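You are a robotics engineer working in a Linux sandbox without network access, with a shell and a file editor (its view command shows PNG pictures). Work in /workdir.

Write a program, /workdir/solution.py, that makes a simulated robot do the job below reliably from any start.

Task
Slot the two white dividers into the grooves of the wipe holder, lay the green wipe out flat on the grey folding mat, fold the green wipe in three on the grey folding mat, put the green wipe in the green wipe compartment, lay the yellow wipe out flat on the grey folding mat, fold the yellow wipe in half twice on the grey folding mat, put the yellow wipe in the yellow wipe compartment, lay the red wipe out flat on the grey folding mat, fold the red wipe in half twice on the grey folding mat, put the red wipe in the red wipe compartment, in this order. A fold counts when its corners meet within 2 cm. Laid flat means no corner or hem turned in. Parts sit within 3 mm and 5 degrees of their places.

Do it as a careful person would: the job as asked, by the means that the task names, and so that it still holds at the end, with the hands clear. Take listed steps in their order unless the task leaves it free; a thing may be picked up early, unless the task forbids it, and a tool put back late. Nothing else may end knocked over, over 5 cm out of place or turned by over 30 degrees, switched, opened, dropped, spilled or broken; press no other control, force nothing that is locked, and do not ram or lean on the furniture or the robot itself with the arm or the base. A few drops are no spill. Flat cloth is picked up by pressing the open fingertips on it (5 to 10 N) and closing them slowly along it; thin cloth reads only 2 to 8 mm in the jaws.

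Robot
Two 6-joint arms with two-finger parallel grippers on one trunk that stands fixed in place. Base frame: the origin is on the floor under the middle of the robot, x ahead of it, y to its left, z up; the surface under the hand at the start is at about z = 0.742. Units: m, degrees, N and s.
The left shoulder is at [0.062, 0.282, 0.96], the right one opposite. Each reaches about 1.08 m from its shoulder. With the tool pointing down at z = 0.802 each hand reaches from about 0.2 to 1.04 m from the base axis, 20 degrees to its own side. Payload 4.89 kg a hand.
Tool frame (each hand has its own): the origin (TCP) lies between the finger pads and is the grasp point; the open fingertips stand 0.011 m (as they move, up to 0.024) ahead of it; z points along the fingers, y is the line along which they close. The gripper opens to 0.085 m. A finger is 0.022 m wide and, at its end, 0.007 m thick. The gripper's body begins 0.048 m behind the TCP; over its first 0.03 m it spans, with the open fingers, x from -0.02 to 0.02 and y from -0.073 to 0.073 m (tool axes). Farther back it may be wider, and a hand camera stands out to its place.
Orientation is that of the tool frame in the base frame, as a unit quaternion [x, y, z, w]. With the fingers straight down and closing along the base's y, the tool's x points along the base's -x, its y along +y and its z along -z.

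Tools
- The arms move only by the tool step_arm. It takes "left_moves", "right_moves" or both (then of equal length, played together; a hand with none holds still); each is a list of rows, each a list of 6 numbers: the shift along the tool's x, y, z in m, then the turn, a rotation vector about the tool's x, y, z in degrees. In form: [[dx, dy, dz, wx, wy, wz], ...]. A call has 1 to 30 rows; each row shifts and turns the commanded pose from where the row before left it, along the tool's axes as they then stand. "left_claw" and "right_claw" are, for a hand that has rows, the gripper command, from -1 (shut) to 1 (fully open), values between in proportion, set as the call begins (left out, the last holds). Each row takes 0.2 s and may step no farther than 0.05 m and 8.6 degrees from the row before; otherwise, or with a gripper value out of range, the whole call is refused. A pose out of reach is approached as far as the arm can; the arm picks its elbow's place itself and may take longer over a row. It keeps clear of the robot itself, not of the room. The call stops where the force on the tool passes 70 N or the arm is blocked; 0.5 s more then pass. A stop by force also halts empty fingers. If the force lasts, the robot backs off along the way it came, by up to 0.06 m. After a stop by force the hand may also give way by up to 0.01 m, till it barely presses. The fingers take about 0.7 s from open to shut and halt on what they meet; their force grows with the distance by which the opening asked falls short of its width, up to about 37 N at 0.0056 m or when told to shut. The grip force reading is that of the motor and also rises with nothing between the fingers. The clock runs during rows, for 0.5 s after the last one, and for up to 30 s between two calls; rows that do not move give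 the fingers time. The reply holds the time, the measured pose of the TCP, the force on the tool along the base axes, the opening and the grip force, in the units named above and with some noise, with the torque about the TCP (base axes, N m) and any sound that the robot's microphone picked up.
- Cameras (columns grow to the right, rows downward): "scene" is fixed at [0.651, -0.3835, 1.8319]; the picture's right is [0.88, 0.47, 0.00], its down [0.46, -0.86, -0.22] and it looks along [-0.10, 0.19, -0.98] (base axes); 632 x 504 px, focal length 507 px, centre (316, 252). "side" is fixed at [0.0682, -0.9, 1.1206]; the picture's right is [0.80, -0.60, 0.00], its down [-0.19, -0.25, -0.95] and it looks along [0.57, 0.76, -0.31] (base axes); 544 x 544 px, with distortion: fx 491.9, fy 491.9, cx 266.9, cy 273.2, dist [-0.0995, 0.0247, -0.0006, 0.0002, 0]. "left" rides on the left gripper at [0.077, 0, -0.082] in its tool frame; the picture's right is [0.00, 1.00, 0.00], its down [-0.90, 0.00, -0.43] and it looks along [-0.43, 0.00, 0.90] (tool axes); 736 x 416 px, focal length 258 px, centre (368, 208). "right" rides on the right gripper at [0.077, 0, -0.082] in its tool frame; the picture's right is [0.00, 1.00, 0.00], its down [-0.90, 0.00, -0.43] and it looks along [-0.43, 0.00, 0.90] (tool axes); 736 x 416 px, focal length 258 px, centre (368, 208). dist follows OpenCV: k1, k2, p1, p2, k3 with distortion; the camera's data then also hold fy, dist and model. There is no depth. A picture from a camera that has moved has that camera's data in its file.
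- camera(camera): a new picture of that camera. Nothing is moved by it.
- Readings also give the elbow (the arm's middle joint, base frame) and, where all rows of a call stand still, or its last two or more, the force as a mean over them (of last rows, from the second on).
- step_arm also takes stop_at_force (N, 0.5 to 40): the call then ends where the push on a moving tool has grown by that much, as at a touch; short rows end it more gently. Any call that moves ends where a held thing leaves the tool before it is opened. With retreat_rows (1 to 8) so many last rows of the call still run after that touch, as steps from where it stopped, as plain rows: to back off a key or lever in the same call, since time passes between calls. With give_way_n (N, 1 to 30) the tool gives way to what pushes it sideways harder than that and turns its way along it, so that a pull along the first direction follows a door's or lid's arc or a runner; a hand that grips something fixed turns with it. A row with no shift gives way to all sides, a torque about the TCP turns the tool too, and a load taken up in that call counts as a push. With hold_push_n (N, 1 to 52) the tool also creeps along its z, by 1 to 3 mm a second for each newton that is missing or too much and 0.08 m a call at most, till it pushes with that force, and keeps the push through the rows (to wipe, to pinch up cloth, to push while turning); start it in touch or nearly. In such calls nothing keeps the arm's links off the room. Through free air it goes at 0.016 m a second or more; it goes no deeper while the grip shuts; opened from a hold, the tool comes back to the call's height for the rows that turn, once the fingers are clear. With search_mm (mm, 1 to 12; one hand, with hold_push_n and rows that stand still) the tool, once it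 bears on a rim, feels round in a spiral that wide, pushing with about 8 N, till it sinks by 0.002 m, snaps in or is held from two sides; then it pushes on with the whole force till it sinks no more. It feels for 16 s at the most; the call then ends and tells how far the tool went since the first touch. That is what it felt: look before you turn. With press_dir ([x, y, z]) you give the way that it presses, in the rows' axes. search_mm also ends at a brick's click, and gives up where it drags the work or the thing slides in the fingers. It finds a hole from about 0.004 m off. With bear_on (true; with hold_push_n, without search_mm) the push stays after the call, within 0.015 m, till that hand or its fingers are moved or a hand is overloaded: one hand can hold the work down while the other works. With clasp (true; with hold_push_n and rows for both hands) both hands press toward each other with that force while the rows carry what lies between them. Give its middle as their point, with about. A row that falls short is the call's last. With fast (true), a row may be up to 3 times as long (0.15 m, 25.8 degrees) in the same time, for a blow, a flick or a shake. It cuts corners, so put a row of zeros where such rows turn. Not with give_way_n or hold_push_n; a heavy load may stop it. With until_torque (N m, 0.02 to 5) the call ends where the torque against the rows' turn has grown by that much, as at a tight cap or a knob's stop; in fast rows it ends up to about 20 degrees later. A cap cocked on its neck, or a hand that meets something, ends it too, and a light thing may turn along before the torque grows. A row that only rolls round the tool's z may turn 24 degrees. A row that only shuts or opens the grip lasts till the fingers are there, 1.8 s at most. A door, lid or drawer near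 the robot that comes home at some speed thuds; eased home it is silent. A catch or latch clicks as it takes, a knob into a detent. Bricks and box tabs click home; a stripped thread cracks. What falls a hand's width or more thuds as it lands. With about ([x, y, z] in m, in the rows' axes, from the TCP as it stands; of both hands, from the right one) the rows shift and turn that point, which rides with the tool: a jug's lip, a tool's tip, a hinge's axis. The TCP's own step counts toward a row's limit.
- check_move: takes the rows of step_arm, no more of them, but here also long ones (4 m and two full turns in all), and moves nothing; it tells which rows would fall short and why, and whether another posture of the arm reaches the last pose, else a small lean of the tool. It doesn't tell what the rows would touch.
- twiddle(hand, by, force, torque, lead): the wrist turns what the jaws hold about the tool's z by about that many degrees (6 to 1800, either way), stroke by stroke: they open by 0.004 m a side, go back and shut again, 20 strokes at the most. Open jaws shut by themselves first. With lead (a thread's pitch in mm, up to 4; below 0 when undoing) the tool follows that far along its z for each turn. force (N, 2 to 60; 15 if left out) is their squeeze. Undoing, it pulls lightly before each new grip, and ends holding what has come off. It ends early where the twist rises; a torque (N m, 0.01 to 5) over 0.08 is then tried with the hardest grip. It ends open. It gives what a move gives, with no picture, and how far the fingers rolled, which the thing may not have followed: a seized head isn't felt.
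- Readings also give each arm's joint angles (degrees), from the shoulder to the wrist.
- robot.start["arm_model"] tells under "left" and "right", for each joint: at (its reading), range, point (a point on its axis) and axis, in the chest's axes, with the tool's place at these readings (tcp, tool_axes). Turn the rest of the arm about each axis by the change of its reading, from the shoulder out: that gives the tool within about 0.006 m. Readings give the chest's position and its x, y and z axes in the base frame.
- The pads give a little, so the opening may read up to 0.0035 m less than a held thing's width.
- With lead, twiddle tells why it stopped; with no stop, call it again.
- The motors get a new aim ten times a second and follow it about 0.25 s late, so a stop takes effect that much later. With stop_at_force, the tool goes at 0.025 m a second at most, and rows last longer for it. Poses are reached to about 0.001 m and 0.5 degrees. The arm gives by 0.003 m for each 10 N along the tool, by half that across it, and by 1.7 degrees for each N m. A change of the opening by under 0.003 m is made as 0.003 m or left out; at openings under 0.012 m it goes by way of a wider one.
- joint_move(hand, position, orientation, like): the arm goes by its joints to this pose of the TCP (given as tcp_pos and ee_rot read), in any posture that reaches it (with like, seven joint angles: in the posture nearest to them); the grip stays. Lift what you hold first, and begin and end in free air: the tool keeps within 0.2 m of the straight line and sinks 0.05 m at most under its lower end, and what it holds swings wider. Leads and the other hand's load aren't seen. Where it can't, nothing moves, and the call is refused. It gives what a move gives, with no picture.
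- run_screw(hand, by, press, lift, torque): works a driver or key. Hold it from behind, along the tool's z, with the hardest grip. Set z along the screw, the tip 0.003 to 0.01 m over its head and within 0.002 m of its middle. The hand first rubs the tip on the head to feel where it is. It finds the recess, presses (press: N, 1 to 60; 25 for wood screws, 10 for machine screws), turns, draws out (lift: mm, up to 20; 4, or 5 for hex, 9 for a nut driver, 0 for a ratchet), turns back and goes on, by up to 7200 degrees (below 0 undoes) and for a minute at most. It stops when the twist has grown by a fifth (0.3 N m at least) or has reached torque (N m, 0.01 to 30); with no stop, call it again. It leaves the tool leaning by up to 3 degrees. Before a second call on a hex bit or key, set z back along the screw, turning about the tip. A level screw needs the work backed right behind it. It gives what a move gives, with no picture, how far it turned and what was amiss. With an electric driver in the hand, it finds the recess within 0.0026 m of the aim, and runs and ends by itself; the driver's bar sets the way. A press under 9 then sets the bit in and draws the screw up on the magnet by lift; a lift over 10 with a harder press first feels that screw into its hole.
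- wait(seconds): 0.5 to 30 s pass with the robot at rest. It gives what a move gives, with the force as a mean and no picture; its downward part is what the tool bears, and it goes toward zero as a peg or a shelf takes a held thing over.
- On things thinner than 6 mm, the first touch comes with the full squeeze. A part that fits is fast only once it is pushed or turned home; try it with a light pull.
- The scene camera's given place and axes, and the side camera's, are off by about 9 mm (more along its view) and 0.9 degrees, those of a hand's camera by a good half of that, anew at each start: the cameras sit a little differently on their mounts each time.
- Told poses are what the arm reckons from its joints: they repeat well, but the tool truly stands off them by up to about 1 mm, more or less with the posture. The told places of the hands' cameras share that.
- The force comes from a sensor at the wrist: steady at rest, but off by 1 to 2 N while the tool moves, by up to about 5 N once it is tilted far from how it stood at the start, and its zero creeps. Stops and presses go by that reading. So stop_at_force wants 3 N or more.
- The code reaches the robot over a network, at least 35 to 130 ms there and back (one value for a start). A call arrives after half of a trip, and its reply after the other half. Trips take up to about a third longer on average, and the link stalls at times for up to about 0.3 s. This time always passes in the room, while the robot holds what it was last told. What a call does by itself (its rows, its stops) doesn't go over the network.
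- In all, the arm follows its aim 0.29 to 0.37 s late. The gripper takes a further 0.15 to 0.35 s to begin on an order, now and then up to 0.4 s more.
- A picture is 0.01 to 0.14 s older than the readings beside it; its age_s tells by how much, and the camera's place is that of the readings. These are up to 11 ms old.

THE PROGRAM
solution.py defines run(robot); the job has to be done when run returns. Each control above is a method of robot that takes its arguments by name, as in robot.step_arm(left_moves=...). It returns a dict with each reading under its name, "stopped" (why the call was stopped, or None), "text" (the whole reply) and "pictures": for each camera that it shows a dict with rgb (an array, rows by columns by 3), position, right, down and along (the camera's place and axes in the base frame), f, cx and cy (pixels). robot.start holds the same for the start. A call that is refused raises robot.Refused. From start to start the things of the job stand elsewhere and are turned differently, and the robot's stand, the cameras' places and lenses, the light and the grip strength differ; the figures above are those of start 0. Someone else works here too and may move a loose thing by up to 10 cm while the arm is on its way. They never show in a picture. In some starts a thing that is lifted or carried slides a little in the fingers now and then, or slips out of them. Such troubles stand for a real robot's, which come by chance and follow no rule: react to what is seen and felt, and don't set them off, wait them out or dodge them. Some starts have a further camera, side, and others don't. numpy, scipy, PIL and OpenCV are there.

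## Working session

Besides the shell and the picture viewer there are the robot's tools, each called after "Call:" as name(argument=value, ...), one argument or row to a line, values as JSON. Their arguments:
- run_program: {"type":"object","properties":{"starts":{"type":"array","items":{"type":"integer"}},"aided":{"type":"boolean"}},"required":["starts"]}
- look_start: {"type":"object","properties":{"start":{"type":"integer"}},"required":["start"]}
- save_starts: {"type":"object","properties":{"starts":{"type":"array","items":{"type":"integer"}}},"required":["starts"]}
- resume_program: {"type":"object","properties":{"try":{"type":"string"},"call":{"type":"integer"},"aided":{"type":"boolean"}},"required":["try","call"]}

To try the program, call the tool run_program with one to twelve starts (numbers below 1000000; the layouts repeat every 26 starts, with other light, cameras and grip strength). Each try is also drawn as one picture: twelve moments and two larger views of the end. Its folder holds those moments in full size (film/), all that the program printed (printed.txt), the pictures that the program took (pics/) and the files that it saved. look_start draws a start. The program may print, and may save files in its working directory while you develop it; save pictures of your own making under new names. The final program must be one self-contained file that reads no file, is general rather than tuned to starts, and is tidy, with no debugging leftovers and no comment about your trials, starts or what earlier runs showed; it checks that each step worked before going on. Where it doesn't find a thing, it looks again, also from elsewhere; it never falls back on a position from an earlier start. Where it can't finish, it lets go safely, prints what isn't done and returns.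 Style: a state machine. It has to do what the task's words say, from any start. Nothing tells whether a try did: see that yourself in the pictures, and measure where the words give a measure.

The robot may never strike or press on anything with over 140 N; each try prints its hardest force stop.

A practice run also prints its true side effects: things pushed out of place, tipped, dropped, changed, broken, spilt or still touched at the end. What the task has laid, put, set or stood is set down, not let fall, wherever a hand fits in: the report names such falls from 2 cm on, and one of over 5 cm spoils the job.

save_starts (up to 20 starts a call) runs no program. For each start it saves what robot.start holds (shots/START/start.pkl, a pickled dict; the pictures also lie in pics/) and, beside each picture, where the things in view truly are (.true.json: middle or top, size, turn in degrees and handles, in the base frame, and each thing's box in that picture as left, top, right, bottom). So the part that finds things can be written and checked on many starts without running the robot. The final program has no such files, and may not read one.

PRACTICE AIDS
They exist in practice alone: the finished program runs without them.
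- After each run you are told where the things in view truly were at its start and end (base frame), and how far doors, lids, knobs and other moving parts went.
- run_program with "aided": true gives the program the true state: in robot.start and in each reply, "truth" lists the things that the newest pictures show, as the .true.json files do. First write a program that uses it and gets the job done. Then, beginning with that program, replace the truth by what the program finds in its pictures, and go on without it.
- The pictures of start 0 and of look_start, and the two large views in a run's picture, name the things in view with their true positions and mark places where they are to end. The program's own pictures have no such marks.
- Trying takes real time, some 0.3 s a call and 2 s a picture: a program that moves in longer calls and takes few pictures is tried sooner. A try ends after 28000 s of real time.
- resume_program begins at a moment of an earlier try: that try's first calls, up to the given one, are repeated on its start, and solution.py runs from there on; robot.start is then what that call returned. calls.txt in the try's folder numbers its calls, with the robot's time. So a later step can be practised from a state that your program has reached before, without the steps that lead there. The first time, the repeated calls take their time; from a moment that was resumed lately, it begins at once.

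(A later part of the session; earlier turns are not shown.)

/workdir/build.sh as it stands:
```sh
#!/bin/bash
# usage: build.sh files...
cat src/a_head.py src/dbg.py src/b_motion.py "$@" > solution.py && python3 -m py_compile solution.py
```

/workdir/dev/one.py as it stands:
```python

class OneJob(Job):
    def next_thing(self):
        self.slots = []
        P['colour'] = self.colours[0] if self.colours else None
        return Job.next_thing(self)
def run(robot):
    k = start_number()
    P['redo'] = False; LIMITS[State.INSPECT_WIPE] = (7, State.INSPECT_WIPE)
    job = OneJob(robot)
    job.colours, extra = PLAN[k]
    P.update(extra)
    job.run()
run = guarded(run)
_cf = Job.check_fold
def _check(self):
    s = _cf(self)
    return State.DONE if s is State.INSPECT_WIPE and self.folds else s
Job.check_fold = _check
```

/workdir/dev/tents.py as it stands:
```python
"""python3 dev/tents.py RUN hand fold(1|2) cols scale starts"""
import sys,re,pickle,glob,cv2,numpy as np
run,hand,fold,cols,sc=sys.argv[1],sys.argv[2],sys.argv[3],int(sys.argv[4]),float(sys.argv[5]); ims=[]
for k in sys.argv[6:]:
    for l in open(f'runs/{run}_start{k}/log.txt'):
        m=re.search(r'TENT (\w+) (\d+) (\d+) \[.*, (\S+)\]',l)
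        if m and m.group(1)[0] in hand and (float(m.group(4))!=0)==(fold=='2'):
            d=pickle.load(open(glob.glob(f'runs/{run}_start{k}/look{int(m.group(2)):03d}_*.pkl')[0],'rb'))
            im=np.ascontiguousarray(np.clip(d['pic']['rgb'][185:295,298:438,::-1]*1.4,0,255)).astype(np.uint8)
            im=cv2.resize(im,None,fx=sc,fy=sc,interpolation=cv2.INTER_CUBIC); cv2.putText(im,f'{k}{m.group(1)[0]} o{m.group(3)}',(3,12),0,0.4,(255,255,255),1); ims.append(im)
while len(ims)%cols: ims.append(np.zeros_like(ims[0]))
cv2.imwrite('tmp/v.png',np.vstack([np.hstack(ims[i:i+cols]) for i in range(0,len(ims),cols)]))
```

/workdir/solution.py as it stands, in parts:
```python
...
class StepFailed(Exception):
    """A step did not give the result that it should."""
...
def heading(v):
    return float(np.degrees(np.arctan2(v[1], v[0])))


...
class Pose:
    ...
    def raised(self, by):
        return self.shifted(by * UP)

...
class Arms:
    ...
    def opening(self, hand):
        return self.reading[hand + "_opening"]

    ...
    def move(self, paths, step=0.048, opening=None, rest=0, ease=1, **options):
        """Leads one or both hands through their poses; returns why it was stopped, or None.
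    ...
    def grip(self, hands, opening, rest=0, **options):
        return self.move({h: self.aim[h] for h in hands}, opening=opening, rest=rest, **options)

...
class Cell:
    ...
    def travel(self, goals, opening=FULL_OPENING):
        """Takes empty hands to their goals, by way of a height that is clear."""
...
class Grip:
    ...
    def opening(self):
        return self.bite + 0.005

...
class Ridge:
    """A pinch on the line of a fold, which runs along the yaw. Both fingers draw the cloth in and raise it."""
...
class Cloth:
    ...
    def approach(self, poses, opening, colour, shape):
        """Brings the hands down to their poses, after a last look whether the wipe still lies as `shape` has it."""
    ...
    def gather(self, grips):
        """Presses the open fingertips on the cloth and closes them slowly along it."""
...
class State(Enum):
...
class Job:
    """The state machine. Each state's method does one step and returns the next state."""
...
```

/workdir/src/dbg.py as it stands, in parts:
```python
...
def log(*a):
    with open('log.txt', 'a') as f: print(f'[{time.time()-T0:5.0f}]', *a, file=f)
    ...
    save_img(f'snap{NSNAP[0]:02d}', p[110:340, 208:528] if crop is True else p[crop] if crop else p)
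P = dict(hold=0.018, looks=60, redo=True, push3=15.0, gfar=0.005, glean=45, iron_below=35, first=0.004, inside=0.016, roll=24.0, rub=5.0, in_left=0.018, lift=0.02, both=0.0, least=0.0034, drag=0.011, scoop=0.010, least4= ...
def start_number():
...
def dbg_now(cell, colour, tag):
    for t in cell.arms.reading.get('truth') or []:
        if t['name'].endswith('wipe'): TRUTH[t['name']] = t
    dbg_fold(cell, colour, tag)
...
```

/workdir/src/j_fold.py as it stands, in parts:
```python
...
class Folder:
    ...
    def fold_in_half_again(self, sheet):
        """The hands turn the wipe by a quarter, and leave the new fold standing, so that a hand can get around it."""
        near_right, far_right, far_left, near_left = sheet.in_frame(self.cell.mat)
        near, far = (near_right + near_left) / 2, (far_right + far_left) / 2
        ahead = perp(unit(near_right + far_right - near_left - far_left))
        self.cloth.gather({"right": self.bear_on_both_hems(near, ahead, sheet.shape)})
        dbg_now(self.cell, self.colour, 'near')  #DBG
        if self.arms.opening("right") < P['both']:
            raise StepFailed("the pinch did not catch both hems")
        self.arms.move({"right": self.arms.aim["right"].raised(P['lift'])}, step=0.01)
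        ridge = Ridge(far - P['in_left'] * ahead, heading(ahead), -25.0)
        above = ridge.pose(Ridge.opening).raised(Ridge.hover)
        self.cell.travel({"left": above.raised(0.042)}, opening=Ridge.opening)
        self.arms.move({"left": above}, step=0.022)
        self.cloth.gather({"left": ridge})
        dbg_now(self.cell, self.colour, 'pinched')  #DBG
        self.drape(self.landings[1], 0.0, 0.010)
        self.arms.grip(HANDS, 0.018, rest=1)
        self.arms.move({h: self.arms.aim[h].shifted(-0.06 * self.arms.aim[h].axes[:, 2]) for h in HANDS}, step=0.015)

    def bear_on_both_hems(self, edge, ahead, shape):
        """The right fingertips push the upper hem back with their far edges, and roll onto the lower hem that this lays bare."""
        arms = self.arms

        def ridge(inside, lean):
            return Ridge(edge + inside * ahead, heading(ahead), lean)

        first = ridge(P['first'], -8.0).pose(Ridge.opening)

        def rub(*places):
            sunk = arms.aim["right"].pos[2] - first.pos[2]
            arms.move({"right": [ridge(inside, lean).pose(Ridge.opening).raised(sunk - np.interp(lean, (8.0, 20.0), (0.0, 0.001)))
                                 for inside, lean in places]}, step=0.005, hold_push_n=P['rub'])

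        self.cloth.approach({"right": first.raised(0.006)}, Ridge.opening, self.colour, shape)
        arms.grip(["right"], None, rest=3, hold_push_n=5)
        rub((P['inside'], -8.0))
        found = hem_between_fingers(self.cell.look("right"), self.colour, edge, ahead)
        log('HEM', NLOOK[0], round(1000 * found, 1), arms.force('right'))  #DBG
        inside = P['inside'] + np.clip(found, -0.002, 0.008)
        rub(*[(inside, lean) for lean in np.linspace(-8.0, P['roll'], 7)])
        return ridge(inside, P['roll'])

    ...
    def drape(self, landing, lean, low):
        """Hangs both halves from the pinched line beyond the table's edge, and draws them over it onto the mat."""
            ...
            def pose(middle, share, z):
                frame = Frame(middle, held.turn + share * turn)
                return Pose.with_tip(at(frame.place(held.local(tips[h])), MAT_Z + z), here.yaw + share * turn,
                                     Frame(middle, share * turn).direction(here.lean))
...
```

View /workdir/tmp/v.png

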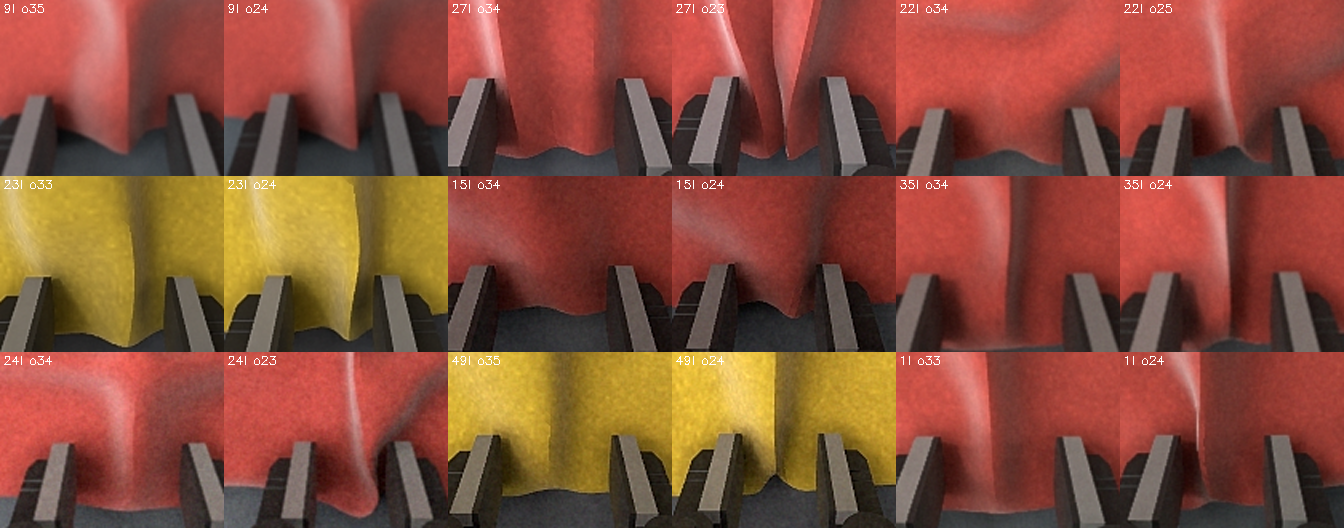

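```bash
cd /workdir && python3 - <<'E'
import re,glob,numpy as np,collections
R=collections.defaultdict(list)
for f in sorted(glob.glob('runs/*/log.txt')):
    r=int(f[5:8])
    for l in open(f):
        m=re.search(r'TRUE (look2|STOWED) ([yr]) \S+ ((?:-?\d+,-?\d+,-?\d+ ?){4})',l)
        if m:
            c=np.array([[int(x) for x in p.split(',')] for p in m.group(3).split()])
            d=c[:,None]-c[None]
            R[r,m.group(1)].append('%d/%d'%(np.linalg.norm(d[...,:2],axis=-1).max(),np.linalg.norm(d,axis=-1).max()))
for k,v in R.items(): print(k,' '.join(v))
E
sed -n '/def fold_in_half_again/,/def swing/p' old/src_v7/j_fold.py | head -70
```

```text
(20, 'look2') 20/21 16/17 21/23 16/16 17/25 19/23 192/192 161/163 10/23 27/28
(20, 'STOWED') 23/23 138/140 17/19 199/199 16/23 121/121 37/37
(25, 'look2') 181/181 29/42 29/41 20/34 20/34 18/30 19/29
(25, 'STOWED') 66/72 50/50 93/94
(54, 'look2') 12/12 216/217 7/12 13/17
(54, 'STOWED') 32/32 7/14 28/33
(66, 'look2') 27/28 263/263
(66, 'STOWED') 24/24
(71, 'look2') 20/22 17/20 24/24 29/30 19/19 23/23 15/20 19/22 20/20
(71, 'STOWED') 28/31 27/27 42/44 33/34 57/57 25/30 26/31 27/27
(78, 'look2') 28/28 28/28 38/39 8/9
(78, 'STOWED') 24/24 35/35 18/19
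(79, 'look2') 23/25 35/35 38/39 186/186
(79, 'STOWED') 24/24 26/29 34/34
(83, 'look2') 116/116 171/172 152/152 170/170 97/97 148/149 114/114 30/33
(84, 'look2') 125/125
(85, 'look2') 12/13
(87, 'look2') 57/57 21/24 19/24 22/24 23/23
(87, 'STOWED') 56/57 17/20 146/147 28/31 20/20
(88, 'look2') 11/12 154/154 69/69 53/53 8/9 21/36
(88, 'STOWED') 16/16 26/26 8/9 32/42
(89, 'look2') 109/109
(90, 'look2') 82/82
(91, 'look2') 9/12
(92, 'look2') 41/41 22/22 28/28 16/17 17/17 8/10 16/17 10/12 10/12 23/25
(92, 'STOWED') 33/33 17/17 21/21 16/16 13/18 13/16 13/15 14/17 12/18 172/172
(93, 'look2') 14/19 26/26 25/25 35/40 23/24 25/25 22/22 16/21 26/28
(93, 'STOWED') 21/25 29/30 209/209 48/48 17/17 21/22 16/16 32/36 31/31
(94, 'look2') 15/22 31/31 20/31 16/26 13/18 10/12 19/20 182/182 34/34
(94, 'STOWED') 22/25 35/35 23/32 17/28 12/21 13/13 19/22
```

```bash
cd /workdir && for r in 094 093; do for d in runs/${r}_start*; do echo -n "${d#runs/}: $(tail -1 $d/log.txt | cut -c1-8) $(tail -1 $d/log.txt | grep -oE '[0-9]+$') $(date -r $d/log.txt +%T) | "; done; echo; done; ls runs | cut -c1-3 | sort | uniq -c | awk '$1>=5{printf "%s:%s ",$2,$1}'; for r in 066 071; do for d in runs/${r}_start*; do echo -n "${d#runs/}: $(tail -1 $d/log.txt | cut -c1-8) $(tail -1 $d/log.txt | grep -oE '[0-9]+$') $(date -r $d/log.txt +%T) | "; done; echo; done
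```

```text
094_start1: [  488]  221 01:18:14 | 094_start15: [  596]  260 01:20:01 | 094_start22: [  551]  242 01:18:38 | 094_start23: [  508]  225 01:17:55 | 094_start24: [  459]  193 01:17:44 | 094_start27: [  631]  258 01:19:57 | 094_start35: [  457]  209 01:17:37 | 094_start41: [  515]  245 01:18:02 | 094_start48: [  527]  236 01:18:14 | 094_start49: [  390]  183 01:16:33 | 094_start5: [  422]  213 01:17:08 | 094_start9: [  383]  173 01:15:50 | 
093_start1: [  558]  230 00:57:33 | 093_start15: [  599]  241 00:57:49 | 093_start22: [  642]  248 00:58:30 | 093_start23: [  475]  199 00:56:12 | 093_start24: [  402]  184 00:55:02 | 093_start27: [  476]  203 00:55:45 | 093_start35: [  504]  222 00:56:45 | 093_start41: [  560]  250 00:57:09 | 093_start48: [  556]  232 00:57:34 | 093_start49: [  392]  183 00:54:55 | 093_start5: [  489]  207 00:55:58 | 093_start9: [  591]  248 00:57:41 | 
006:12 007:6 011:6 020:6 025:6 054:6 066:6 070:12 071:6 078:6 079:6 083:12 087:9 088:10 092:12 093:12 094:12 066_start14: [  352]  189 20:14:00 | 066_start18: [  473]  225 20:16:02 | 066_start20: [  327]  169 20:13:35 | 066_start21: [  387]  182 20:14:35 | 066_start23: [  616]  330 20:18:24 | 066_start24: [  824]  426 20:21:53 | 
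071_start113: [ 1431]  682 21:04:16 | 071_start116: [ 2942]  1372 21:29:27 | 071_start118: [ 2074]  968 21:15:08 | 071_start121: [ 2353]  1126 21:19:47 | 071_start123: [ 1605]  784 21:07:08 | 071_start125: [ 1754]  866 21:09:36 | 
```

```bash
cd /workdir && python3 - <<'E'
p='src/j_fold.py'; s=open(p).read()
old=s[s.index('        self.cloth.gather({"right": self.bear_on_both_hems'):s.index("        dbg_now(self.cell, self.colour, 'pinched')  #DBG\n        self.drape(self.landings[1]")]
new='''        ridge = Ridge(far - P['in_left'] * ahead, heading(ahead), P['farlean'])
        first = Ridge(near + P['first'] * ahead, heading(ahead), -8.0).pose(Ridge.opening)
        above = ridge.pose(Ridge.opening).raised(Ridge.hover)
        if P['mode'] == 'late':
            self.cloth.approach({"right": first.raised(0.006)}, Ridge.opening, self.colour, sheet.shape)
        else:
            self.cloth.approach({"right": first.raised(0.006), "left": above}, Ridge.opening, self.colour, sheet.shape)
        if P['mode'] == 'press':
            self.arms.grip(["left"], None, rest=2, hold_push_n=Ridge.push, bear_on=True)
        if P['mode'] == 'pinch':
            self.cloth.gather({"left": ridge})
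            dbg_now(self.cell, self.colour, 'far')  #DBG
        grips = {"right": self.bear_on_both_hems(near, ahead)}
        if P['mode'] == 'late':
            self.cell.travel({"left": above.raised(0.042)}, opening=Ridge.opening)
            self.arms.move({"left": above}, step=0.022)
        if P['mode'] != 'pinch':
            grips["left"] = ridge
        self.cloth.gather(grips)
        if self.arms.opening("right") < P['both']:
            raise StepFailed("the pinch did not catch both hems")
'''
s=s.replace(old,new)
s=s.replace("def bear_on_both_hems(self, edge, ahead, shape):","def bear_on_both_hems(self, edge, ahead):").replace('''        self.cloth.approach({"right": first.raised(0.006)}, Ridge.opening, self.colour, shape)
        arms.grip(["right"], None, rest=3''','''        arms.grip(["right"], None, rest=3''')
open(p,'w').write(s)
p='src/dbg.py'; s=open(p).read()
s=s.replace("in_left=0.018, lift=0.02, both=0.0,","in_left=0.016, mode='late', farlean=-25.0, both=0.0,"); open(p,'w').write(s)
E
cat > dev/plan.py <<'E'
A, B = dict(mode='press', first=0.0055, inside=0.0155), dict(mode='pinch', first=0.0055, inside=0.0155)
PLAN = {41:(['red'],A), 48:(['red'],B), 9:(['red'],A), 35:(['red'],B), 27:(['red'],B), 22:(['red'],A), 23:(['yellow'],A), 5:(['red'],B), 24:(['red'],A), 15:(['red'],B), 49:(['yellow'],B), 1:(['red'],A)}
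E
sed -i "s/LIMITS\[State.INSPECT_WIPE\] = (7,/LIMITS[State.INSPECT_WIPE] = (8,/" dev/one.py
cat >> dev/one.py <<'E'
_stow = Job.stow
def _st(self):
    return _stow(self) if P.get('stow') else State.DONE
Job.stow = _st
E
./build.sh src/[c-k]_*.py dev/plan.py dev/one.py && python3 -c "import ast;ast.parse(open('solution.py').read())"; grep -E 'SHEET|STATE|CHOICE' runs/094_start41/log.txt | cut -c9-150 | tail -22;  grep -E 'SHEET' runs/094_start48/log.txt | cut -c9-150 | tail -5
```

```text
SHEET [126. 265.  93. 276.] miss [ 5. 25. 14.  9.] dent [9. 5. 6. 2.] 90 False
STATE DRAW_OUT ['red'] 51
CHOICE 0.47 [('l', array([0.005, 0.078]), 43, 2)]
STATE INSPECT_WIPE ['red'] 85
SHEET [171. 219. 105. 305.] miss [89. 20. 17. 28.] dent [63.  4. 18. 44.] 68 False
CHOICE 0.57 [('l', array([0.039, 0.153]), -77, 1), ('r', array([-0.028,  0.052]), 53, 1)]
STATE SPREAD ['red'] 88
STATE INSPECT_WIPE ['red'] 129
SHEET [158. 361. 215. 208.] miss [101.   1.   6.  11.] dent [85.  2.  8. 80.] 112 False
CHOICE 0.15 [('l', array([0.077, 0.228]), -130, 1), ('r', array([-0.041,  0.086]), 50, 1)]
STATE SPREAD ['red'] 132
STATE INSPECT_WIPE ['red'] 159
SHEET [252. 225. 265. 247.] miss [ 5.  1. -7.  3.] dent [1. 9. 2. 1.] 8 True
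CHOICE 0.98 [('l', array([-0.104,  0.126]), -93, 1), ('r', array([-0.107, -0.088]), 93, 1)]
STATE SPREAD ['red'] 162
STATE INSPECT_WIPE ['red'] 191
SHEET [268. 281. 277. 281.] miss [ 7.  8.  5. 14.] dent [0. 2. 4. 1.] 5 True
STATE STROKE ['red'] 194
STATE INSPECT_WIPE ['red'] 207
SHEET [278. 281. 272. 277.] miss [7. 2. 5. 7.] dent [1. 2. 3. 2.] 5 False
CHOICE 0.6 [('l', array([0.114, 0.17 ]), -93, 1), ('r', array([ 0.115, -0.07 ]), 92, 1)]
STATE SPREAD ['red'] 210
SHEET [156. 354. 232. 206.] miss [102.   1.  12.   6.] dent [89. 10.  3. 79.] 120 False
SHEET [153. 147. 164. 310.] miss [30. 49. 23. 33.] dent [49. 33. 16. 16.] 7 False
SHEET [340. 202. 221. 143.] miss [ 4.  5. 51. 78.] dent [15. 40. 53. 68.] 63 False
SHEET [387. 296. 138.  94.] miss [ 5. 31. -0. 59.] dent [ 9. 21. 50. 51.] 192 False
SHEET [ 53. 295. 248. 270.] miss [ 4.  1. -0.  4.] dent [  1. -11.   3.   2.] 62 True
```

Call:
run_program(
  starts=[41,48,9,35,27,22,23,5,24,15,49,1],
  aided=true,
)

```text
start 41: the program ran to its end; ended at 189 s after 111 calls; force stops 0; side effects: none; picture: runs/095_start41/film.png
truly, at the start (base frame, m): white divider middle [0.801, -0.465, 0.78], turned -90.0 degrees; white divider middle [0.845, -0.465, 0.78], turned -90.0 degrees; green wipe middle [0.879, -0.055, 0.755], its own corners [[0.899, -0.02, 0.741], [0.836, 0.043, 0.754], [0.821, -0.149, 0.741], [0.955, -0.166, 0.743]], 35% lying open; grey folding mat top [0.588, -0.105, 0.741], turned -90.0 degrees; green wipe compartment top [0.694, -0.473, 0.744], turned -90.0 degrees; yellow wipe middle [0.502, 0.266, 0.754], its own corners [[0.509, 0.233, 0.741], [0.572, 0.181, 0.751], [0.485, 0.322, 0.751], [0.423, 0.372, 0.742]], 31% lying open; yellow wipe compartment top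 [0.532, -0.387, 0.744], turned -90.0 degrees; red wipe middle [0.824, 0.27, 0.757], its own corners [[0.802, 0.282, 0.741], [0.737, 0.228, 0.759], [0.847, 0.274, 0.764], [0.929, 0.318, 0.744]], 28% lying open; red wipe compartment top [0.532, -0.559, 0.744], turned -90.0 degrees
truly, at the end (base frame, m): white divider middle [0.801, -0.465, 0.78], turned -90.0 degrees; white divider middle [0.845, -0.465, 0.78], turned -90.0 degrees; green wipe middle [0.879, -0.055, 0.755], its own corners [[0.899, -0.02, 0.741], [0.836, 0.043, 0.754], [0.821, -0.149, 0.741], [0.955, -0.166, 0.743]], 35% lying open; grey folding mat top [0.588, -0.105, 0.741], turned -90.0 degrees; green wipe compartment top [0.694, -0.473, 0.744], turned -90.0 degrees; yellow wipe middle [0.502, 0.266, 0.754], its own corners [[0.509, 0.233, 0.741], [0.572, 0.181, 0.751], [0.485, 0.322, 0.751], [0.423, 0.372, 0.742]], 31% lying open; yellow wipe compartment top [0.532, -0.387, 0.744], turned -90.0 degrees; red wipe middle [0.524, -0.017, 0.748], its own corners [[0.418, 0.047, 0.745], [0.474, -0.108, 0.743], [0.478, -0.116, 0.743], [0.427, 0.037, 0.747]], 35% lying open; red wipe compartment top [0.532, -0.559, 0.744], turned -90.0 degrees
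Not done: the red wipe

start 48: the program ran to its end; ended at 178 s after 114 calls; force stops 0; side effects: none; picture: runs/095_start48/film.png
truly, at the start (base frame, m): white divider middle [0.701, -0.365, 0.78], turned -90.0 degrees; white divider middle [0.745, -0.365, 0.78], turned -90.0 degrees; green wipe middle [0.773, 0.045, 0.754], its own corners [[0.785, 0.086, 0.741], [0.719, 0.136, 0.751], [0.746, -0.054, 0.741], [0.844, -0.058, 0.743]], 34% lying open; grey folding mat top [0.488, -0.005, 0.741], turned -90.0 degrees; green wipe compartment top [0.594, -0.373, 0.744], turned -90.0 degrees; yellow wipe middle [0.43, 0.308, 0.756], its own corners [[0.41, 0.272, 0.741], [0.478, 0.209, 0.756], [0.455, 0.411, 0.741], [0.35, 0.363, 0.742]], 28% lying open; yellow wipe compartment top [0.432, -0.287, 0.744], turned -90.0 degrees; red wipe middle [0.723, 0.384, 0.755], its own corners [[0.694, 0.367, 0.741], [0.644, 0.306, 0.748], [0.828, 0.401, 0.741], [0.799, 0.49, 0.742]], 35% lying open; red wipe compartment top [0.432, -0.459, 0.744], turned -90.0 degrees
truly, at the end (base frame, m): white divider middle [0.701, -0.365, 0.78], turned -90.0 degrees; white divider middle [0.745, -0.365, 0.78], turned -90.0 degrees; green wipe middle [0.773, 0.045, 0.754], its own corners [[0.785, 0.086, 0.741], [0.719, 0.136, 0.751], [0.746, -0.054, 0.741], [0.844, -0.058, 0.743]], 34% lying open; grey folding mat top [0.488, -0.005, 0.741], turned -90.0 degrees; green wipe compartment top [0.594, -0.373, 0.744], turned -90.0 degrees; yellow wipe middle [0.43, 0.308, 0.756], its own corners [[0.41, 0.272, 0.741], [0.478, 0.209, 0.756], [0.455, 0.411, 0.741], [0.35, 0.363, 0.742]], 28% lying open; yellow wipe compartment top [0.432, -0.287, 0.744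], turned -90.0 degrees; red wipe middle [0.511, -0.03, 0.747], its own corners [[0.427, -0.084, 0.742], [0.456, -0.099, 0.748], [0.473, -0.105, 0.742], [0.45, -0.088, 0.752]], 28% lying open; red wipe compartment top [0.432, -0.459, 0.744], turned -90.0 degrees
Not done: the red wipe

start 9: the program ran to its end; ended at 196 s after 116 calls; force stops 0; side effects: none; picture: runs/095_start9/film.png
truly, at the start (base frame, m): white divider middle [0.851, -0.315, 0.78], turned -90.0 degrees; white divider middle [0.895, -0.315, 0.78], turned -90.0 degrees; green wipe middle [0.945, 0.1, 0.756], its own corners [[0.969, 0.131, 0.741], [0.907, 0.194, 0.763], [0.848, 0.034, 0.741], [0.963, -0.002, 0.745]], 31% lying open; grey folding mat top [0.638, 0.045, 0.741], turned -90.0 degrees; green wipe compartment top [0.744, -0.323, 0.744], turned -90.0 degrees; yellow wipe middle [0.548, 0.394, 0.756], its own corners [[0.52, 0.358, 0.741], [0.583, 0.293, 0.75], [0.608, 0.481, 0.741], [0.471, 0.508, 0.744]], 36% lying open; yellow wipe compartment top [0.582, -0.237, 0.744], turned -90.0 degrees; red wipe middle [0.806, 0.421, 0.756], its own corners [[0.778, 0.449, 0.741], [0.701, 0.412, 0.753], [0.884, 0.385, 0.742], [0.916, 0.487, 0.746]], 35% lying open; red wipe compartment top [0.582, -0.409, 0.744], turned -90.0 degrees
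truly, at the end (base frame, m): white divider middle [0.851, -0.315, 0.78], turned -90.0 degrees; white divider middle [0.895, -0.315, 0.78], turned -90.0 degrees; green wipe middle [0.945, 0.1, 0.756], its own corners [[0.969, 0.131, 0.741], [0.907, 0.194, 0.763], [0.848, 0.034, 0.741], [0.963, -0.002, 0.745]], 31% lying open; grey folding mat top [0.638, 0.045, 0.741], turned -90.0 degrees; green wipe compartment top [0.744, -0.323, 0.744], turned -90.0 degrees; yellow wipe middle [0.548, 0.394, 0.756], its own corners [[0.52, 0.358, 0.741], [0.583, 0.293, 0.75], [0.608, 0.481, 0.741], [0.471, 0.508, 0.744]], 36% lying open; yellow wipe compartment top [0.582, -0.237, 0.744], turned -90.0 degrees; red wipe middle [0.563, -0.008, 0.746], its own corners [[0.493, -0.082, 0.744], [0.491, -0.067, 0.743], [0.509, -0.068, 0.742], [0.509, -0.072, 0.749]], 28% lying open; red wipe compartment top [0.582, -0.409, 0.744], turned -90.0 degrees
Not done: the red wipe

start 35: the program ran to its end; ended at 164 s after 108 calls; force stops 0; side effects: none; picture: runs/095_start35/film.png
truly, at the start (base frame, m): white divider middle [0.851, -0.315, 0.78], turned -90.0 degrees; white divider middle [0.895, -0.315, 0.78], turned -90.0 degrees; green wipe middle [0.945, 0.1, 0.756], its own corners [[0.969, 0.131, 0.741], [0.907, 0.194, 0.763], [0.848, 0.034, 0.741], [0.963, -0.002, 0.745]], 31% lying open; grey folding mat top [0.638, 0.045, 0.741], turned -90.0 degrees; green wipe compartment top [0.744, -0.323, 0.744], turned -90.0 degrees; yellow wipe middle [0.548, 0.394, 0.756], its own corners [[0.52, 0.358, 0.741], [0.583, 0.293, 0.75], [0.608, 0.481, 0.741], [0.471, 0.508, 0.744]], 36% lying open; yellow wipe compartment top [0.582, -0.237, 0.744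], turned -90.0 degrees; red wipe middle [0.806, 0.421, 0.756], its own corners [[0.778, 0.449, 0.741], [0.701, 0.412, 0.753], [0.884, 0.385, 0.742], [0.916, 0.487, 0.746]], 35% lying open; red wipe compartment top [0.582, -0.409, 0.744], turned -90.0 degrees
truly, at the end (base frame, m): white divider middle [0.851, -0.315, 0.78], turned -90.0 degrees; white divider middle [0.895, -0.315, 0.78], turned -90.0 degrees; green wipe middle [0.945, 0.1, 0.756], its own corners [[0.969, 0.131, 0.741], [0.907, 0.194, 0.763], [0.848, 0.034, 0.741], [0.963, -0.002, 0.745]], 31% lying open; grey folding mat top [0.638, 0.045, 0.741], turned -90.0 degrees; green wipe compartment top [0.744, -0.323, 0.744], turned -90.0 degrees; yellow wipe middle [0.548, 0.394, 0.756], its own corners [[0.52, 0.358, 0.741], [0.583, 0.293, 0.75], [0.608, 0.481, 0.741], [0.471, 0.508, 0.744]], 36% lying open; yellow wipe compartment top [0.582, -0.237, 0.744], turned -90.0 degrees; red wipe middle [0.559, -0.004, 0.746], its own corners [[0.507, -0.076, 0.753], [0.491, -0.068, 0.748], [0.493, -0.07, 0.748], [0.511, -0.074, 0.745]], 26% lying open; red wipe compartment top [0.582, -0.409, 0.744], turned -90.0 degrees
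Not done: the red wipe

start 27: the program ran to its end; ended at 216 s after 136 calls; force stops 0; side effects: none; picture: runs/095_start27/film.png
truly, at the start (base frame, m): white divider middle [0.751, -0.365, 0.78], turned -90.0 degrees; white divider middle [0.795, -0.365, 0.78], turned -90.0 degrees; green wipe middle [0.838, 0.109, 0.756], its own corners [[0.867, 0.136, 0.741], [0.816, 0.206, 0.761], [0.777, 0.029, 0.741], [0.871, 0.016, 0.743]], 26% lying open; grey folding mat top [0.538, -0.005, 0.741], turned -90.0 degrees; green wipe compartment top [0.644, -0.373, 0.744], turned -90.0 degrees; yellow wipe middle [0.483, 0.299, 0.756], its own corners [[0.458, 0.273, 0.741], [0.521, 0.206, 0.758], [0.549, 0.387, 0.741], [0.451, 0.408, 0.742]], 30% lying open; yellow wipe compartment top [0.482, -0.287, 0.744], turned -90.0 degrees; red wipe middle [0.72, 0.341, 0.755], its own corners [[0.682, 0.363, 0.741], [0.62, 0.293, 0.756], [0.81, 0.301, 0.741], [0.819, 0.417, 0.742]], 33% lying open; red wipe compartment top [0.482, -0.459, 0.744], turned -90.0 degrees
truly, at the end (base frame, m): white divider middle [0.751, -0.365, 0.78], turned -90.0 degrees; white divider middle [0.795, -0.365, 0.78], turned -90.0 degrees; green wipe middle [0.838, 0.109, 0.756], its own corners [[0.867, 0.136, 0.741], [0.816, 0.206, 0.761], [0.777, 0.029, 0.741], [0.871, 0.016, 0.743]], 26% lying open; grey folding mat top [0.538, -0.005, 0.741], turned -90.0 degrees; green wipe compartment top [0.644, -0.373, 0.744], turned -90.0 degrees; yellow wipe middle [0.483, 0.299, 0.756], its own corners [[0.458, 0.273, 0.741], [0.521, 0.206, 0.758], [0.549, 0.387, 0.741], [0.451, 0.408, 0.742]], 30% lying open; yellow wipe compartment top [0.482, -0.287, 0.744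], turned -90.0 degrees; red wipe middle [0.601, 0.107, 0.755], its own corners [[0.55, 0.07, 0.766], [0.55, 0.087, 0.742], [0.556, 0.071, 0.742], [0.581, 0.008, 0.742]], 24% lying open; red wipe compartment top [0.482, -0.459, 0.744], turned -90.0 degrees
fold: a hand met something on its way
Not done: the red wipe

start 22: the program ran to its end; ended at 239 s after 145 calls; force stops 0; side effects: none; picture: runs/095_start22/film.png
truly, at the start (base frame, m): white divider middle [0.701, -0.365, 0.78], turned -90.0 degrees; white divider middle [0.745, -0.365, 0.78], turned -90.0 degrees; green wipe middle [0.773, 0.044, 0.754], its own corners [[0.785, 0.085, 0.741], [0.719, 0.136, 0.751], [0.746, -0.054, 0.741], [0.843, -0.058, 0.743]], 34% lying open; grey folding mat top [0.488, -0.005, 0.741], turned -90.0 degrees; green wipe compartment top [0.594, -0.373, 0.744], turned -90.0 degrees; yellow wipe middle [0.43, 0.308, 0.756], its own corners [[0.41, 0.272, 0.741], [0.478, 0.209, 0.756], [0.455, 0.411, 0.741], [0.35, 0.363, 0.742]], 28% lying open; yellow wipe compartment top [0.432, -0.287, 0.744], turned -90.0 degrees; red wipe middle [0.723, 0.383, 0.755], its own corners [[0.694, 0.367, 0.741], [0.645, 0.306, 0.748], [0.828, 0.4, 0.741], [0.799, 0.49, 0.742]], 35% lying open; red wipe compartment top [0.432, -0.459, 0.744], turned -90.0 degrees
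truly, at the end (base frame, m): white divider middle [0.701, -0.365, 0.78], turned -90.0 degrees; white divider middle [0.745, -0.365, 0.78], turned -90.0 degrees; green wipe middle [0.773, 0.044, 0.754], its own corners [[0.785, 0.085, 0.741], [0.719, 0.136, 0.751], [0.746, -0.054, 0.741], [0.843, -0.058, 0.743]], 34% lying open; grey folding mat top [0.488, -0.005, 0.741], turned -90.0 degrees; green wipe compartment top [0.594, -0.373, 0.744], turned -90.0 degrees; yellow wipe middle [0.43, 0.308, 0.756], its own corners [[0.41, 0.272, 0.741], [0.478, 0.209, 0.756], [0.455, 0.411, 0.741], [0.35, 0.363, 0.742]], 28% lying open; yellow wipe compartment top [0.432, -0.287, 0.744], turned -90.0 degrees; red wipe middle [0.513, -0.03, 0.746], its own corners [[0.448, -0.098, 0.746], [0.445, -0.097, 0.749], [0.456, -0.09, 0.759], [0.461, -0.097, 0.745]], 27% lying open; red wipe compartment top [0.432, -0.459, 0.744], turned -90.0 degrees
Not done: the red wipe

start 23: the program ran to its end; ended at 242 s after 141 calls; force stops 0; side effects: none; picture: runs/095_start23/film.png
truly, at the start (base frame, m): white divider middle [0.751, -0.465, 0.78], turned -90.0 degrees; white divider middle [0.795, -0.465, 0.78], turned -90.0 degrees; green wipe middle [0.848, 0.019, 0.757], its own corners [[0.874, 0.054, 0.741], [0.816, 0.109, 0.757], [0.859, -0.016, 0.741], [0.899, -0.078, 0.743]], 25% lying open; grey folding mat top [0.538, -0.105, 0.741], turned -90.0 degrees; green wipe compartment top [0.644, -0.473, 0.744], turned -90.0 degrees; yellow wipe middle [0.479, 0.278, 0.757], its own corners [[0.471, 0.247, 0.741], [0.559, 0.216, 0.751], [0.514, 0.382, 0.741], [0.384, 0.355, 0.741]], 33% lying open; yellow wipe compartment top [0.482, -0.387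, 0.744], turned -90.0 degrees; red wipe middle [0.72, 0.24, 0.755], its own corners [[0.682, 0.263, 0.741], [0.62, 0.193, 0.756], [0.81, 0.2, 0.741], [0.819, 0.316, 0.742]], 33% lying open; red wipe compartment top [0.482, -0.559, 0.744], turned -90.0 degrees
truly, at the end (base frame, m): white divider middle [0.751, -0.465, 0.78], turned -90.0 degrees; white divider middle [0.795, -0.465, 0.78], turned -90.0 degrees; green wipe middle [0.848, 0.019, 0.757], its own corners [[0.874, 0.054, 0.741], [0.816, 0.109, 0.757], [0.859, -0.016, 0.741], [0.899, -0.078, 0.743]], 25% lying open; grey folding mat top [0.538, -0.105, 0.741], turned -90.0 degrees; green wipe compartment top [0.644, -0.473, 0.744], turned -90.0 degrees; yellow wipe middle [0.579, -0.014, 0.752], its own corners [[0.515, 0.001, 0.744], [0.645, 0.028, 0.765], [0.585, -0.098, 0.753], [0.47, -0.126, 0.766]], 54% lying open; yellow wipe compartment top [0.482, -0.387, 0.744], turned -90.0 degrees; red wipe middle [0.72, 0.24, 0.755], its own corners [[0.682, 0.263, 0.741], [0.62, 0.193, 0.756], [0.81, 0.2, 0.741], [0.819, 0.316, 0.742]], 33% lying open; red wipe compartment top [0.482, -0.559, 0.744], turned -90.0 degrees
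spread: the pinch did not catch the wipe
Not done: the yellow wipe

start 5: the program ran to its end; ended at 167 s after 110 calls; force stops 0; side effects: none; picture: runs/095_start5/film.png
truly, at the start (base frame, m): white divider middle [0.801, -0.365, 0.78], turned -90.0 degrees; white divider middle [0.845, -0.365, 0.78], turned -90.0 degrees; green wipe middle [0.883, 0.09, 0.757], its own corners [[0.896, 0.126, 0.741], [0.83, 0.182, 0.761], [0.881, -0.026, 0.75], [0.893, 0.008, 0.741]], 28% lying open; grey folding mat top [0.588, -0.005, 0.741], turned -90.0 degrees; green wipe compartment top [0.694, -0.373, 0.744], turned -90.0 degrees; yellow wipe middle [0.545, 0.321, 0.755], its own corners [[0.543, 0.292, 0.741], [0.601, 0.228, 0.755], [0.515, 0.383, 0.743], [0.524, 0.403, 0.741]], 26% lying open; yellow wipe compartment top [0.532, -0.287, 0.744], turned -90.0 degrees; red wipe middle [0.814, 0.385, 0.754], its own corners [[0.773, 0.41, 0.741], [0.715, 0.346, 0.751], [0.909, 0.335, 0.741], [0.929, 0.454, 0.743]], 33% lying open; red wipe compartment top [0.532, -0.459, 0.744], turned -90.0 degrees
truly, at the end (base frame, m): white divider middle [0.801, -0.365, 0.78], turned -90.0 degrees; white divider middle [0.845, -0.365, 0.78], turned -90.0 degrees; green wipe middle [0.883, 0.09, 0.757], its own corners [[0.896, 0.126, 0.741], [0.83, 0.182, 0.761], [0.881, -0.026, 0.75], [0.893, 0.008, 0.741]], 28% lying open; grey folding mat top [0.588, -0.005, 0.741], turned -90.0 degrees; green wipe compartment top [0.694, -0.373, 0.744], turned -90.0 degrees; yellow wipe middle [0.545, 0.321, 0.755], its own corners [[0.543, 0.292, 0.741], [0.601, 0.228, 0.755], [0.515, 0.383, 0.743], [0.524, 0.403, 0.741]], 26% lying open; yellow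 wipe compartment top [0.532, -0.287, 0.744], turned -90.0 degrees; red wipe middle [0.546, -0.03, 0.746], its own corners [[0.479, -0.098, 0.751], [0.474, -0.095, 0.742], [0.481, -0.09, 0.743], [0.491, -0.092, 0.742]], 27% lying open; red wipe compartment top [0.532, -0.459, 0.744], turned -90.0 degrees
spread: the pinch did not catch the wipe
Not done: the red wipe

start 24: the program ran to its end; ended at 154 s after 92 calls; force stops 0; side effects: none; picture: runs/095_start24/film.png
truly, at the start (base frame, m): white divider middle [0.801, -0.465, 0.78], turned -90.0 degrees; white divider middle [0.845, -0.465, 0.78], turned -90.0 degrees; green wipe middle [0.909, 0.005, 0.755], its own corners [[0.916, 0.046, 0.741], [0.874, 0.11, 0.754], [0.9, -0.082, 0.745], [0.988, -0.037, 0.743]], 29% lying open; grey folding mat top [0.588, -0.105, 0.741], turned -90.0 degrees; green wipe compartment top [0.694, -0.473, 0.744], turned -90.0 degrees; yellow wipe middle [0.526, 0.265, 0.755], its own corners [[0.499, 0.227, 0.741], [0.56, 0.16, 0.755], [0.589, 0.354, 0.741], [0.443, 0.379, 0.743]], 38% lying open; yellow wipe compartment top [0.532, -0.387, 0.744], turned -90.0 degrees; red wipe middle [0.77, 0.24, 0.755], its own corners [[0.732, 0.263, 0.741], [0.67, 0.193, 0.756], [0.86, 0.2, 0.741], [0.869, 0.316, 0.742]], 33% lying open; red wipe compartment top [0.532, -0.559, 0.744], turned -90.0 degrees
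truly, at the end (base frame, m): white divider middle [0.801, -0.465, 0.78], turned -90.0 degrees; white divider middle [0.845, -0.465, 0.78], turned -90.0 degrees; green wipe middle [0.909, 0.005, 0.755], its own corners [[0.916, 0.046, 0.741], [0.874, 0.11, 0.754], [0.9, -0.082, 0.745], [0.988, -0.037, 0.743]], 29% lying open; grey folding mat top [0.588, -0.105, 0.741], turned -90.0 degrees; green wipe compartment top [0.694, -0.473, 0.744], turned -90.0 degrees; yellow wipe middle [0.526, 0.265, 0.755], its own corners [[0.499, 0.227, 0.741], [0.56, 0.16, 0.755], [0.589, 0.354, 0.741], [0.443, 0.379, 0.743]], 38% lying open; yellow wipe compartment top [0.532, -0.387, 0.744], turned -90.0 degrees; red wipe middle [0.542, -0.057, 0.746], its own corners [[0.475, -0.125, 0.745], [0.492, -0.125, 0.742], [0.476, -0.119, 0.749], [0.475, -0.124, 0.748]], 26% lying open; red wipe compartment top [0.532, -0.559, 0.744], turned -90.0 degrees
Not done: the red wipe

start 15: the program ran to its end; ended at 224 s after 134 calls; force stops 0; side effects: none; picture: runs/095_start15/film.png
truly, at the start (base frame, m): white divider middle [0.801, -0.465, 0.78], turned -90.0 degrees; white divider middle [0.845, -0.465, 0.78], turned -90.0 degrees; green wipe middle [0.879, -0.055, 0.755], its own corners [[0.899, -0.019, 0.741], [0.836, 0.044, 0.754], [0.821, -0.149, 0.741], [0.955, -0.166, 0.743]], 35% lying open; grey folding mat top [0.588, -0.105, 0.741], turned -90.0 degrees; green wipe compartment top [0.694, -0.473, 0.744], turned -90.0 degrees; yellow wipe middle [0.502, 0.266, 0.754], its own corners [[0.509, 0.233, 0.741], [0.572, 0.181, 0.751], [0.485, 0.322, 0.751], [0.422, 0.372, 0.742]], 31% lying open; yellow wipe compartment top [0.532,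 -0.387, 0.744], turned -90.0 degrees; red wipe middle [0.824, 0.271, 0.757], its own corners [[0.801, 0.282, 0.741], [0.737, 0.229, 0.759], [0.847, 0.274, 0.764], [0.929, 0.318, 0.744]], 28% lying open; red wipe compartment top [0.532, -0.559, 0.744], turned -90.0 degrees
truly, at the end (base frame, m): white divider middle [0.801, -0.465, 0.78], turned -90.0 degrees; white divider middle [0.845, -0.465, 0.78], turned -90.0 degrees; green wipe middle [0.879, -0.055, 0.755], its own corners [[0.899, -0.019, 0.741], [0.836, 0.044, 0.754], [0.821, -0.149, 0.741], [0.955, -0.166, 0.743]], 35% lying open; grey folding mat top [0.588, -0.105, 0.741], turned -90.0 degrees; green wipe compartment top [0.694, -0.473, 0.744], turned -90.0 degrees; yellow wipe middle [0.502, 0.266, 0.754], its own corners [[0.509, 0.233, 0.741], [0.572, 0.181, 0.751], [0.485, 0.322, 0.751], [0.422, 0.372, 0.742]], 31% lying open; yellow wipe compartment top [0.532, -0.387, 0.744], turned -90.0 degrees; red wipe middle [0.55, -0.055, 0.747], its own corners [[0.492, -0.121, 0.751], [0.48, -0.118, 0.751], [0.479, -0.12, 0.744], [0.499, -0.124, 0.744]], 26% lying open; red wipe compartment top [0.532, -0.559, 0.744], turned -90.0 degrees
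Not done: the red wipe

start 49: the program ran to its end; ended at 232 s after 139 calls; force stops 0; side effects: none; picture: runs/095_start49/film.png
truly, at the start (base frame, m): white divider middle [0.751, -0.465, 0.78], turned -90.0 degrees; white divider middle [0.795, -0.465, 0.78], turned -90.0 degrees; green wipe middle [0.848, 0.02, 0.757], its own corners [[0.874, 0.055, 0.741], [0.815, 0.109, 0.757], [0.859, -0.016, 0.741], [0.899, -0.077, 0.743]], 25% lying open; grey folding mat top [0.538, -0.105, 0.741], turned -90.0 degrees; green wipe compartment top [0.644, -0.473, 0.744], turned -90.0 degrees; yellow wipe middle [0.479, 0.278, 0.757], its own corners [[0.471, 0.247, 0.741], [0.559, 0.216, 0.751], [0.514, 0.382, 0.741], [0.384, 0.355, 0.741]], 33% lying open; yellow wipe compartment top [0.482, -0.387, 0.744], turned -90.0 degrees; red wipe middle [0.72, 0.241, 0.755], its own corners [[0.682, 0.263, 0.741], [0.62, 0.193, 0.756], [0.81, 0.201, 0.741], [0.819, 0.317, 0.742]], 33% lying open; red wipe compartment top [0.482, -0.559, 0.744], turned -90.0 degrees
truly, at the end (base frame, m): white divider middle [0.751, -0.465, 0.78], turned -90.0 degrees; white divider middle [0.795, -0.465, 0.78], turned -90.0 degrees; green wipe middle [0.848, 0.02, 0.757], its own corners [[0.874, 0.055, 0.741], [0.815, 0.109, 0.757], [0.859, -0.016, 0.741], [0.899, -0.077, 0.743]], 25% lying open; grey folding mat top [0.538, -0.105, 0.741], turned -90.0 degrees; green wipe compartment top [0.644, -0.473, 0.744], turned -90.0 degrees; yellow wipe middle [0.562, -0.109, 0.744], its own corners [[0.696, 0.024, 0.746], [0.421, 0.019, 0.742], [0.435, -0.253, 0.753], [0.688, -0.219, 0.76]], 96% lying open; yellow wipe compartment top [0.482, -0.387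, 0.744], turned -90.0 degrees; red wipe middle [0.72, 0.241, 0.755], its own corners [[0.682, 0.263, 0.741], [0.62, 0.193, 0.756], [0.81, 0.201, 0.741], [0.819, 0.317, 0.742]], 33% lying open; red wipe compartment top [0.482, -0.559, 0.744], turned -90.0 degrees
spread: the pinch did not catch the wipe
Not done: the yellow wipe

start 1: the program ran to its end; ended at 184 s after 108 calls; force stops 0; side effects: none; picture: runs/095_start1/film.png
truly, at the start (base frame, m): white divider middle [0.751, -0.365, 0.78], turned -90.0 degrees; white divider middle [0.795, -0.365, 0.78], turned -90.0 degrees; green wipe middle [0.838, 0.109, 0.756], its own corners [[0.867, 0.136, 0.741], [0.816, 0.205, 0.761], [0.777, 0.029, 0.741], [0.871, 0.015, 0.743]], 26% lying open; grey folding mat top [0.538, -0.005, 0.741], turned -90.0 degrees; green wipe compartment top [0.644, -0.373, 0.744], turned -90.0 degrees; yellow wipe middle [0.483, 0.298, 0.756], its own corners [[0.459, 0.273, 0.741], [0.521, 0.205, 0.758], [0.55, 0.387, 0.741], [0.451, 0.408, 0.742]], 30% lying open; yellow wipe compartment top [0.482, -0.287, 0.744], turned -90.0 degrees; red wipe middle [0.72, 0.34, 0.755], its own corners [[0.682, 0.363, 0.741], [0.62, 0.293, 0.756], [0.81, 0.3, 0.741], [0.819, 0.416, 0.742]], 33% lying open; red wipe compartment top [0.482, -0.459, 0.744], turned -90.0 degrees
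truly, at the end (base frame, m): white divider middle [0.751, -0.365, 0.78], turned -90.0 degrees; white divider middle [0.795, -0.365, 0.78], turned -90.0 degrees; green wipe middle [0.838, 0.109, 0.756], its own corners [[0.867, 0.136, 0.741], [0.816, 0.205, 0.761], [0.777, 0.029, 0.741], [0.871, 0.015, 0.743]], 26% lying open; grey folding mat top [0.538, -0.005, 0.741], turned -90.0 degrees; green wipe compartment top [0.644, -0.373, 0.744], turned -90.0 degrees; yellow wipe middle [0.483, 0.298, 0.756], its own corners [[0.458, 0.273, 0.741], [0.523, 0.206, 0.758], [0.55, 0.387, 0.741], [0.451, 0.408, 0.742]], 30% lying open; yellow wipe compartment top [0.482, -0.287, 0.744], turned -90.0 degrees; red wipe middle [0.532, 0.013, 0.751], its own corners [[0.474, -0.07, 0.751], [0.477, -0.068, 0.748], [0.421, 0.034, 0.745], [0.452, 0.1, 0.747]], 34% lying open; red wipe compartment top [0.482, -0.459, 0.744], turned -90.0 degrees
Not done: the red wipe
```

```bash
cd /workdir; python3 dev/stage2.py 095 41 9 22 24 1 48 35 27 5 15 | cut -c1-220; for k in 41 9 22 24 1 48 35 27 5 15; do echo -n "$k: "; grep -hE "PINCH.*'R', -?2|HEM|FAILED" runs/095_start$k/log.txt | cut -c9-90 | tr '\n' ' '; echo; done; grep -h -B2 'FAILED a hand met' runs/095_start27/log.txt | cut -c1-420; python3 dev/tents.py 095 lr 2 8 1.25 41 9 22 24 1 48 35 27 5 15
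```

```text
 41 l1 u-0,0,-0,0 v0,1,-1,0 | pd u-2,2,2,-2 v-2,4,-2,-0 | hg u-17,15,14,-12 v60,-54,-54,48 | l2 u-25,31,22,-29 v73,-82,-72,81
  9 l1 u-2,2,-0,0 v-6,3,5,-1 | pd u-7,7,7,-7 v-9,-2,5,7 | hg u-11,8,10,-8 v-2,14,-7,-5 | l2 u-8,8,10,-8 v-0,10,-5,-4
 22 l1 u-2,2,2,-2 v-1,-1,3,-0 | pd u-6,6,2,-2 v-4,3,3,-1 | hg u-9,6,6,-4 v-5,6,0,-2 | l2 u-4,8,4,-8 v-6,2,2,2
 24 l1 u2,-2,2,-2 v0,1,1,-3 | pd u0,-0,2,-2 v2,4,2,-8 | hg u-2,4,6,-8 v-5,3,2,0 | l2 u4,4,4,-12 v-4,1,2,2
  1 l1 u2,-2,2,-2 v0,2,0,-2 | pd u0,-0,6,-6 v-4,-0,6,-0 | hg u-19,28,9,-19 v40,-82,-1,43 | l2 u-18,4,35,-21 v69,-101,-35,67
 48 l1 u-5,5,-2,2 v-4,2,3,-1 | pd u-8,8,0,-0 v-17,-7,15,10 | hg u-4,24,-4,-16 v-2,-12,5,10 | l2 u2,24,-4,-22 v-6,-10,5,11
 35 l1 u1,-1,2,-2 v1,1,0,-3 | pd u-6,6,8,-8 v4,2,-2,-4 | hg u-7,9,8,-9 v7,-4,-1,-2 | l2 u-6,10,8,-10 v4,-4,-2,2
 27 l1 u-2,2,0,0 v-4,1,2,2 | pd u-5,5,3,-3 v-9,-0,8,2 | l1 u2,-14,26,-14 v9,3,-22,9
  5 l1 u-0,0,2,-2 v1,-1,2,-3 | pd u-2,2,3,-3 v-3,-2,5,0 | hg u-6,8,4,-8 v6,0,-2,-4 | l2 u2,7,0,-10 v4,1,-4,-2
 15 l1 u2,-2,2,-2 v-0,0,2,-2 | pd u-4,4,6,-6 v-4,2,1,0 | hg u-10,8,10,-8 v3,-7,1,3 | l2 u-4,8,8,-12 v0,-3,-1,3
41: HEM 23 0.0 [-2.2  0.9  5.4] PINCH [('r', 'R', 24, 0.0032), ('l', 'R', -25, 0.002)] 
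9: HEM 24 1.5 [-2.4 -0.1  5.2] PINCH [('r', 'R', 24, 0.0032), ('l', 'R', -25, 0.0036)] 
22: HEM 27 0.0 [-4.3  0.9  5.7] PINCH [('r', 'R', 24, 0.004), ('l', 'R', -25, 0.0097)] 
24: HEM 21 0.0 [-4.2 -0.2  7.3] PINCH [('r', 'R', 24, 0.0036), ('l', 'R', -25, 0.0048)] 
1: HEM 23 1.5 [-6.2 -0.1  8. ] PINCH [('r', 'R', 24, 0.0015), ('l', 'R', -25, 0.0029)] 
48: PINCH [('l', 'R', -25, 0.004)] HEM 25 3.0 [-3.6 -1.4  8.1] PINCH [('r', 'R', 24, 0.0087)] 
35: PINCH [('l', 'R', -25, 0.0024)] HEM 25 7.0 [-3.3 -0.1  7. ] PINCH [('r', 'R', 24, 0.004)] 
27: PINCH [('l', 'R', -25, 0.0032)] HEM 27 0.0 [-5.2  0.5  5.4] PINCH [('r', 'R', 24, 0.0008)] FAILED a hand met something on its way 
5: FAILED the pinch did not catch the wipe PINCH [('l', 'R', -25, 0.0036)] HEM 25 2.0 [-2.1  0.4  6.3] PINCH [('r', 'R', 24, 0.004)] 
15: PINCH [('l', 'R', -25, 0.0024)] HEM 27 2.5 [-2.4  0.2  5.9] PINCH [('r', 'R', 24, 0.0036)] 
[  505] TRUE pinched r 0.45 -42,-110,7 -31,141,13 -40,151,1 -48,-116,1 max2d 13 3d 18
[  508]   t=194.0 (1.0s, real 3.4) l [0.6056, 0.0054, 0.8062] e320 F[0.1, 1.3, 0.3] o0.002 r [0.4756, 0.0077, 0.8055] e227 F[0.9, -1.2, -0.2] o0.0008  stopped in row 3 (right hand): the held thing left the tool; the commanded pose is now the measured one 
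[  508] FAILED a hand met something on its way
```

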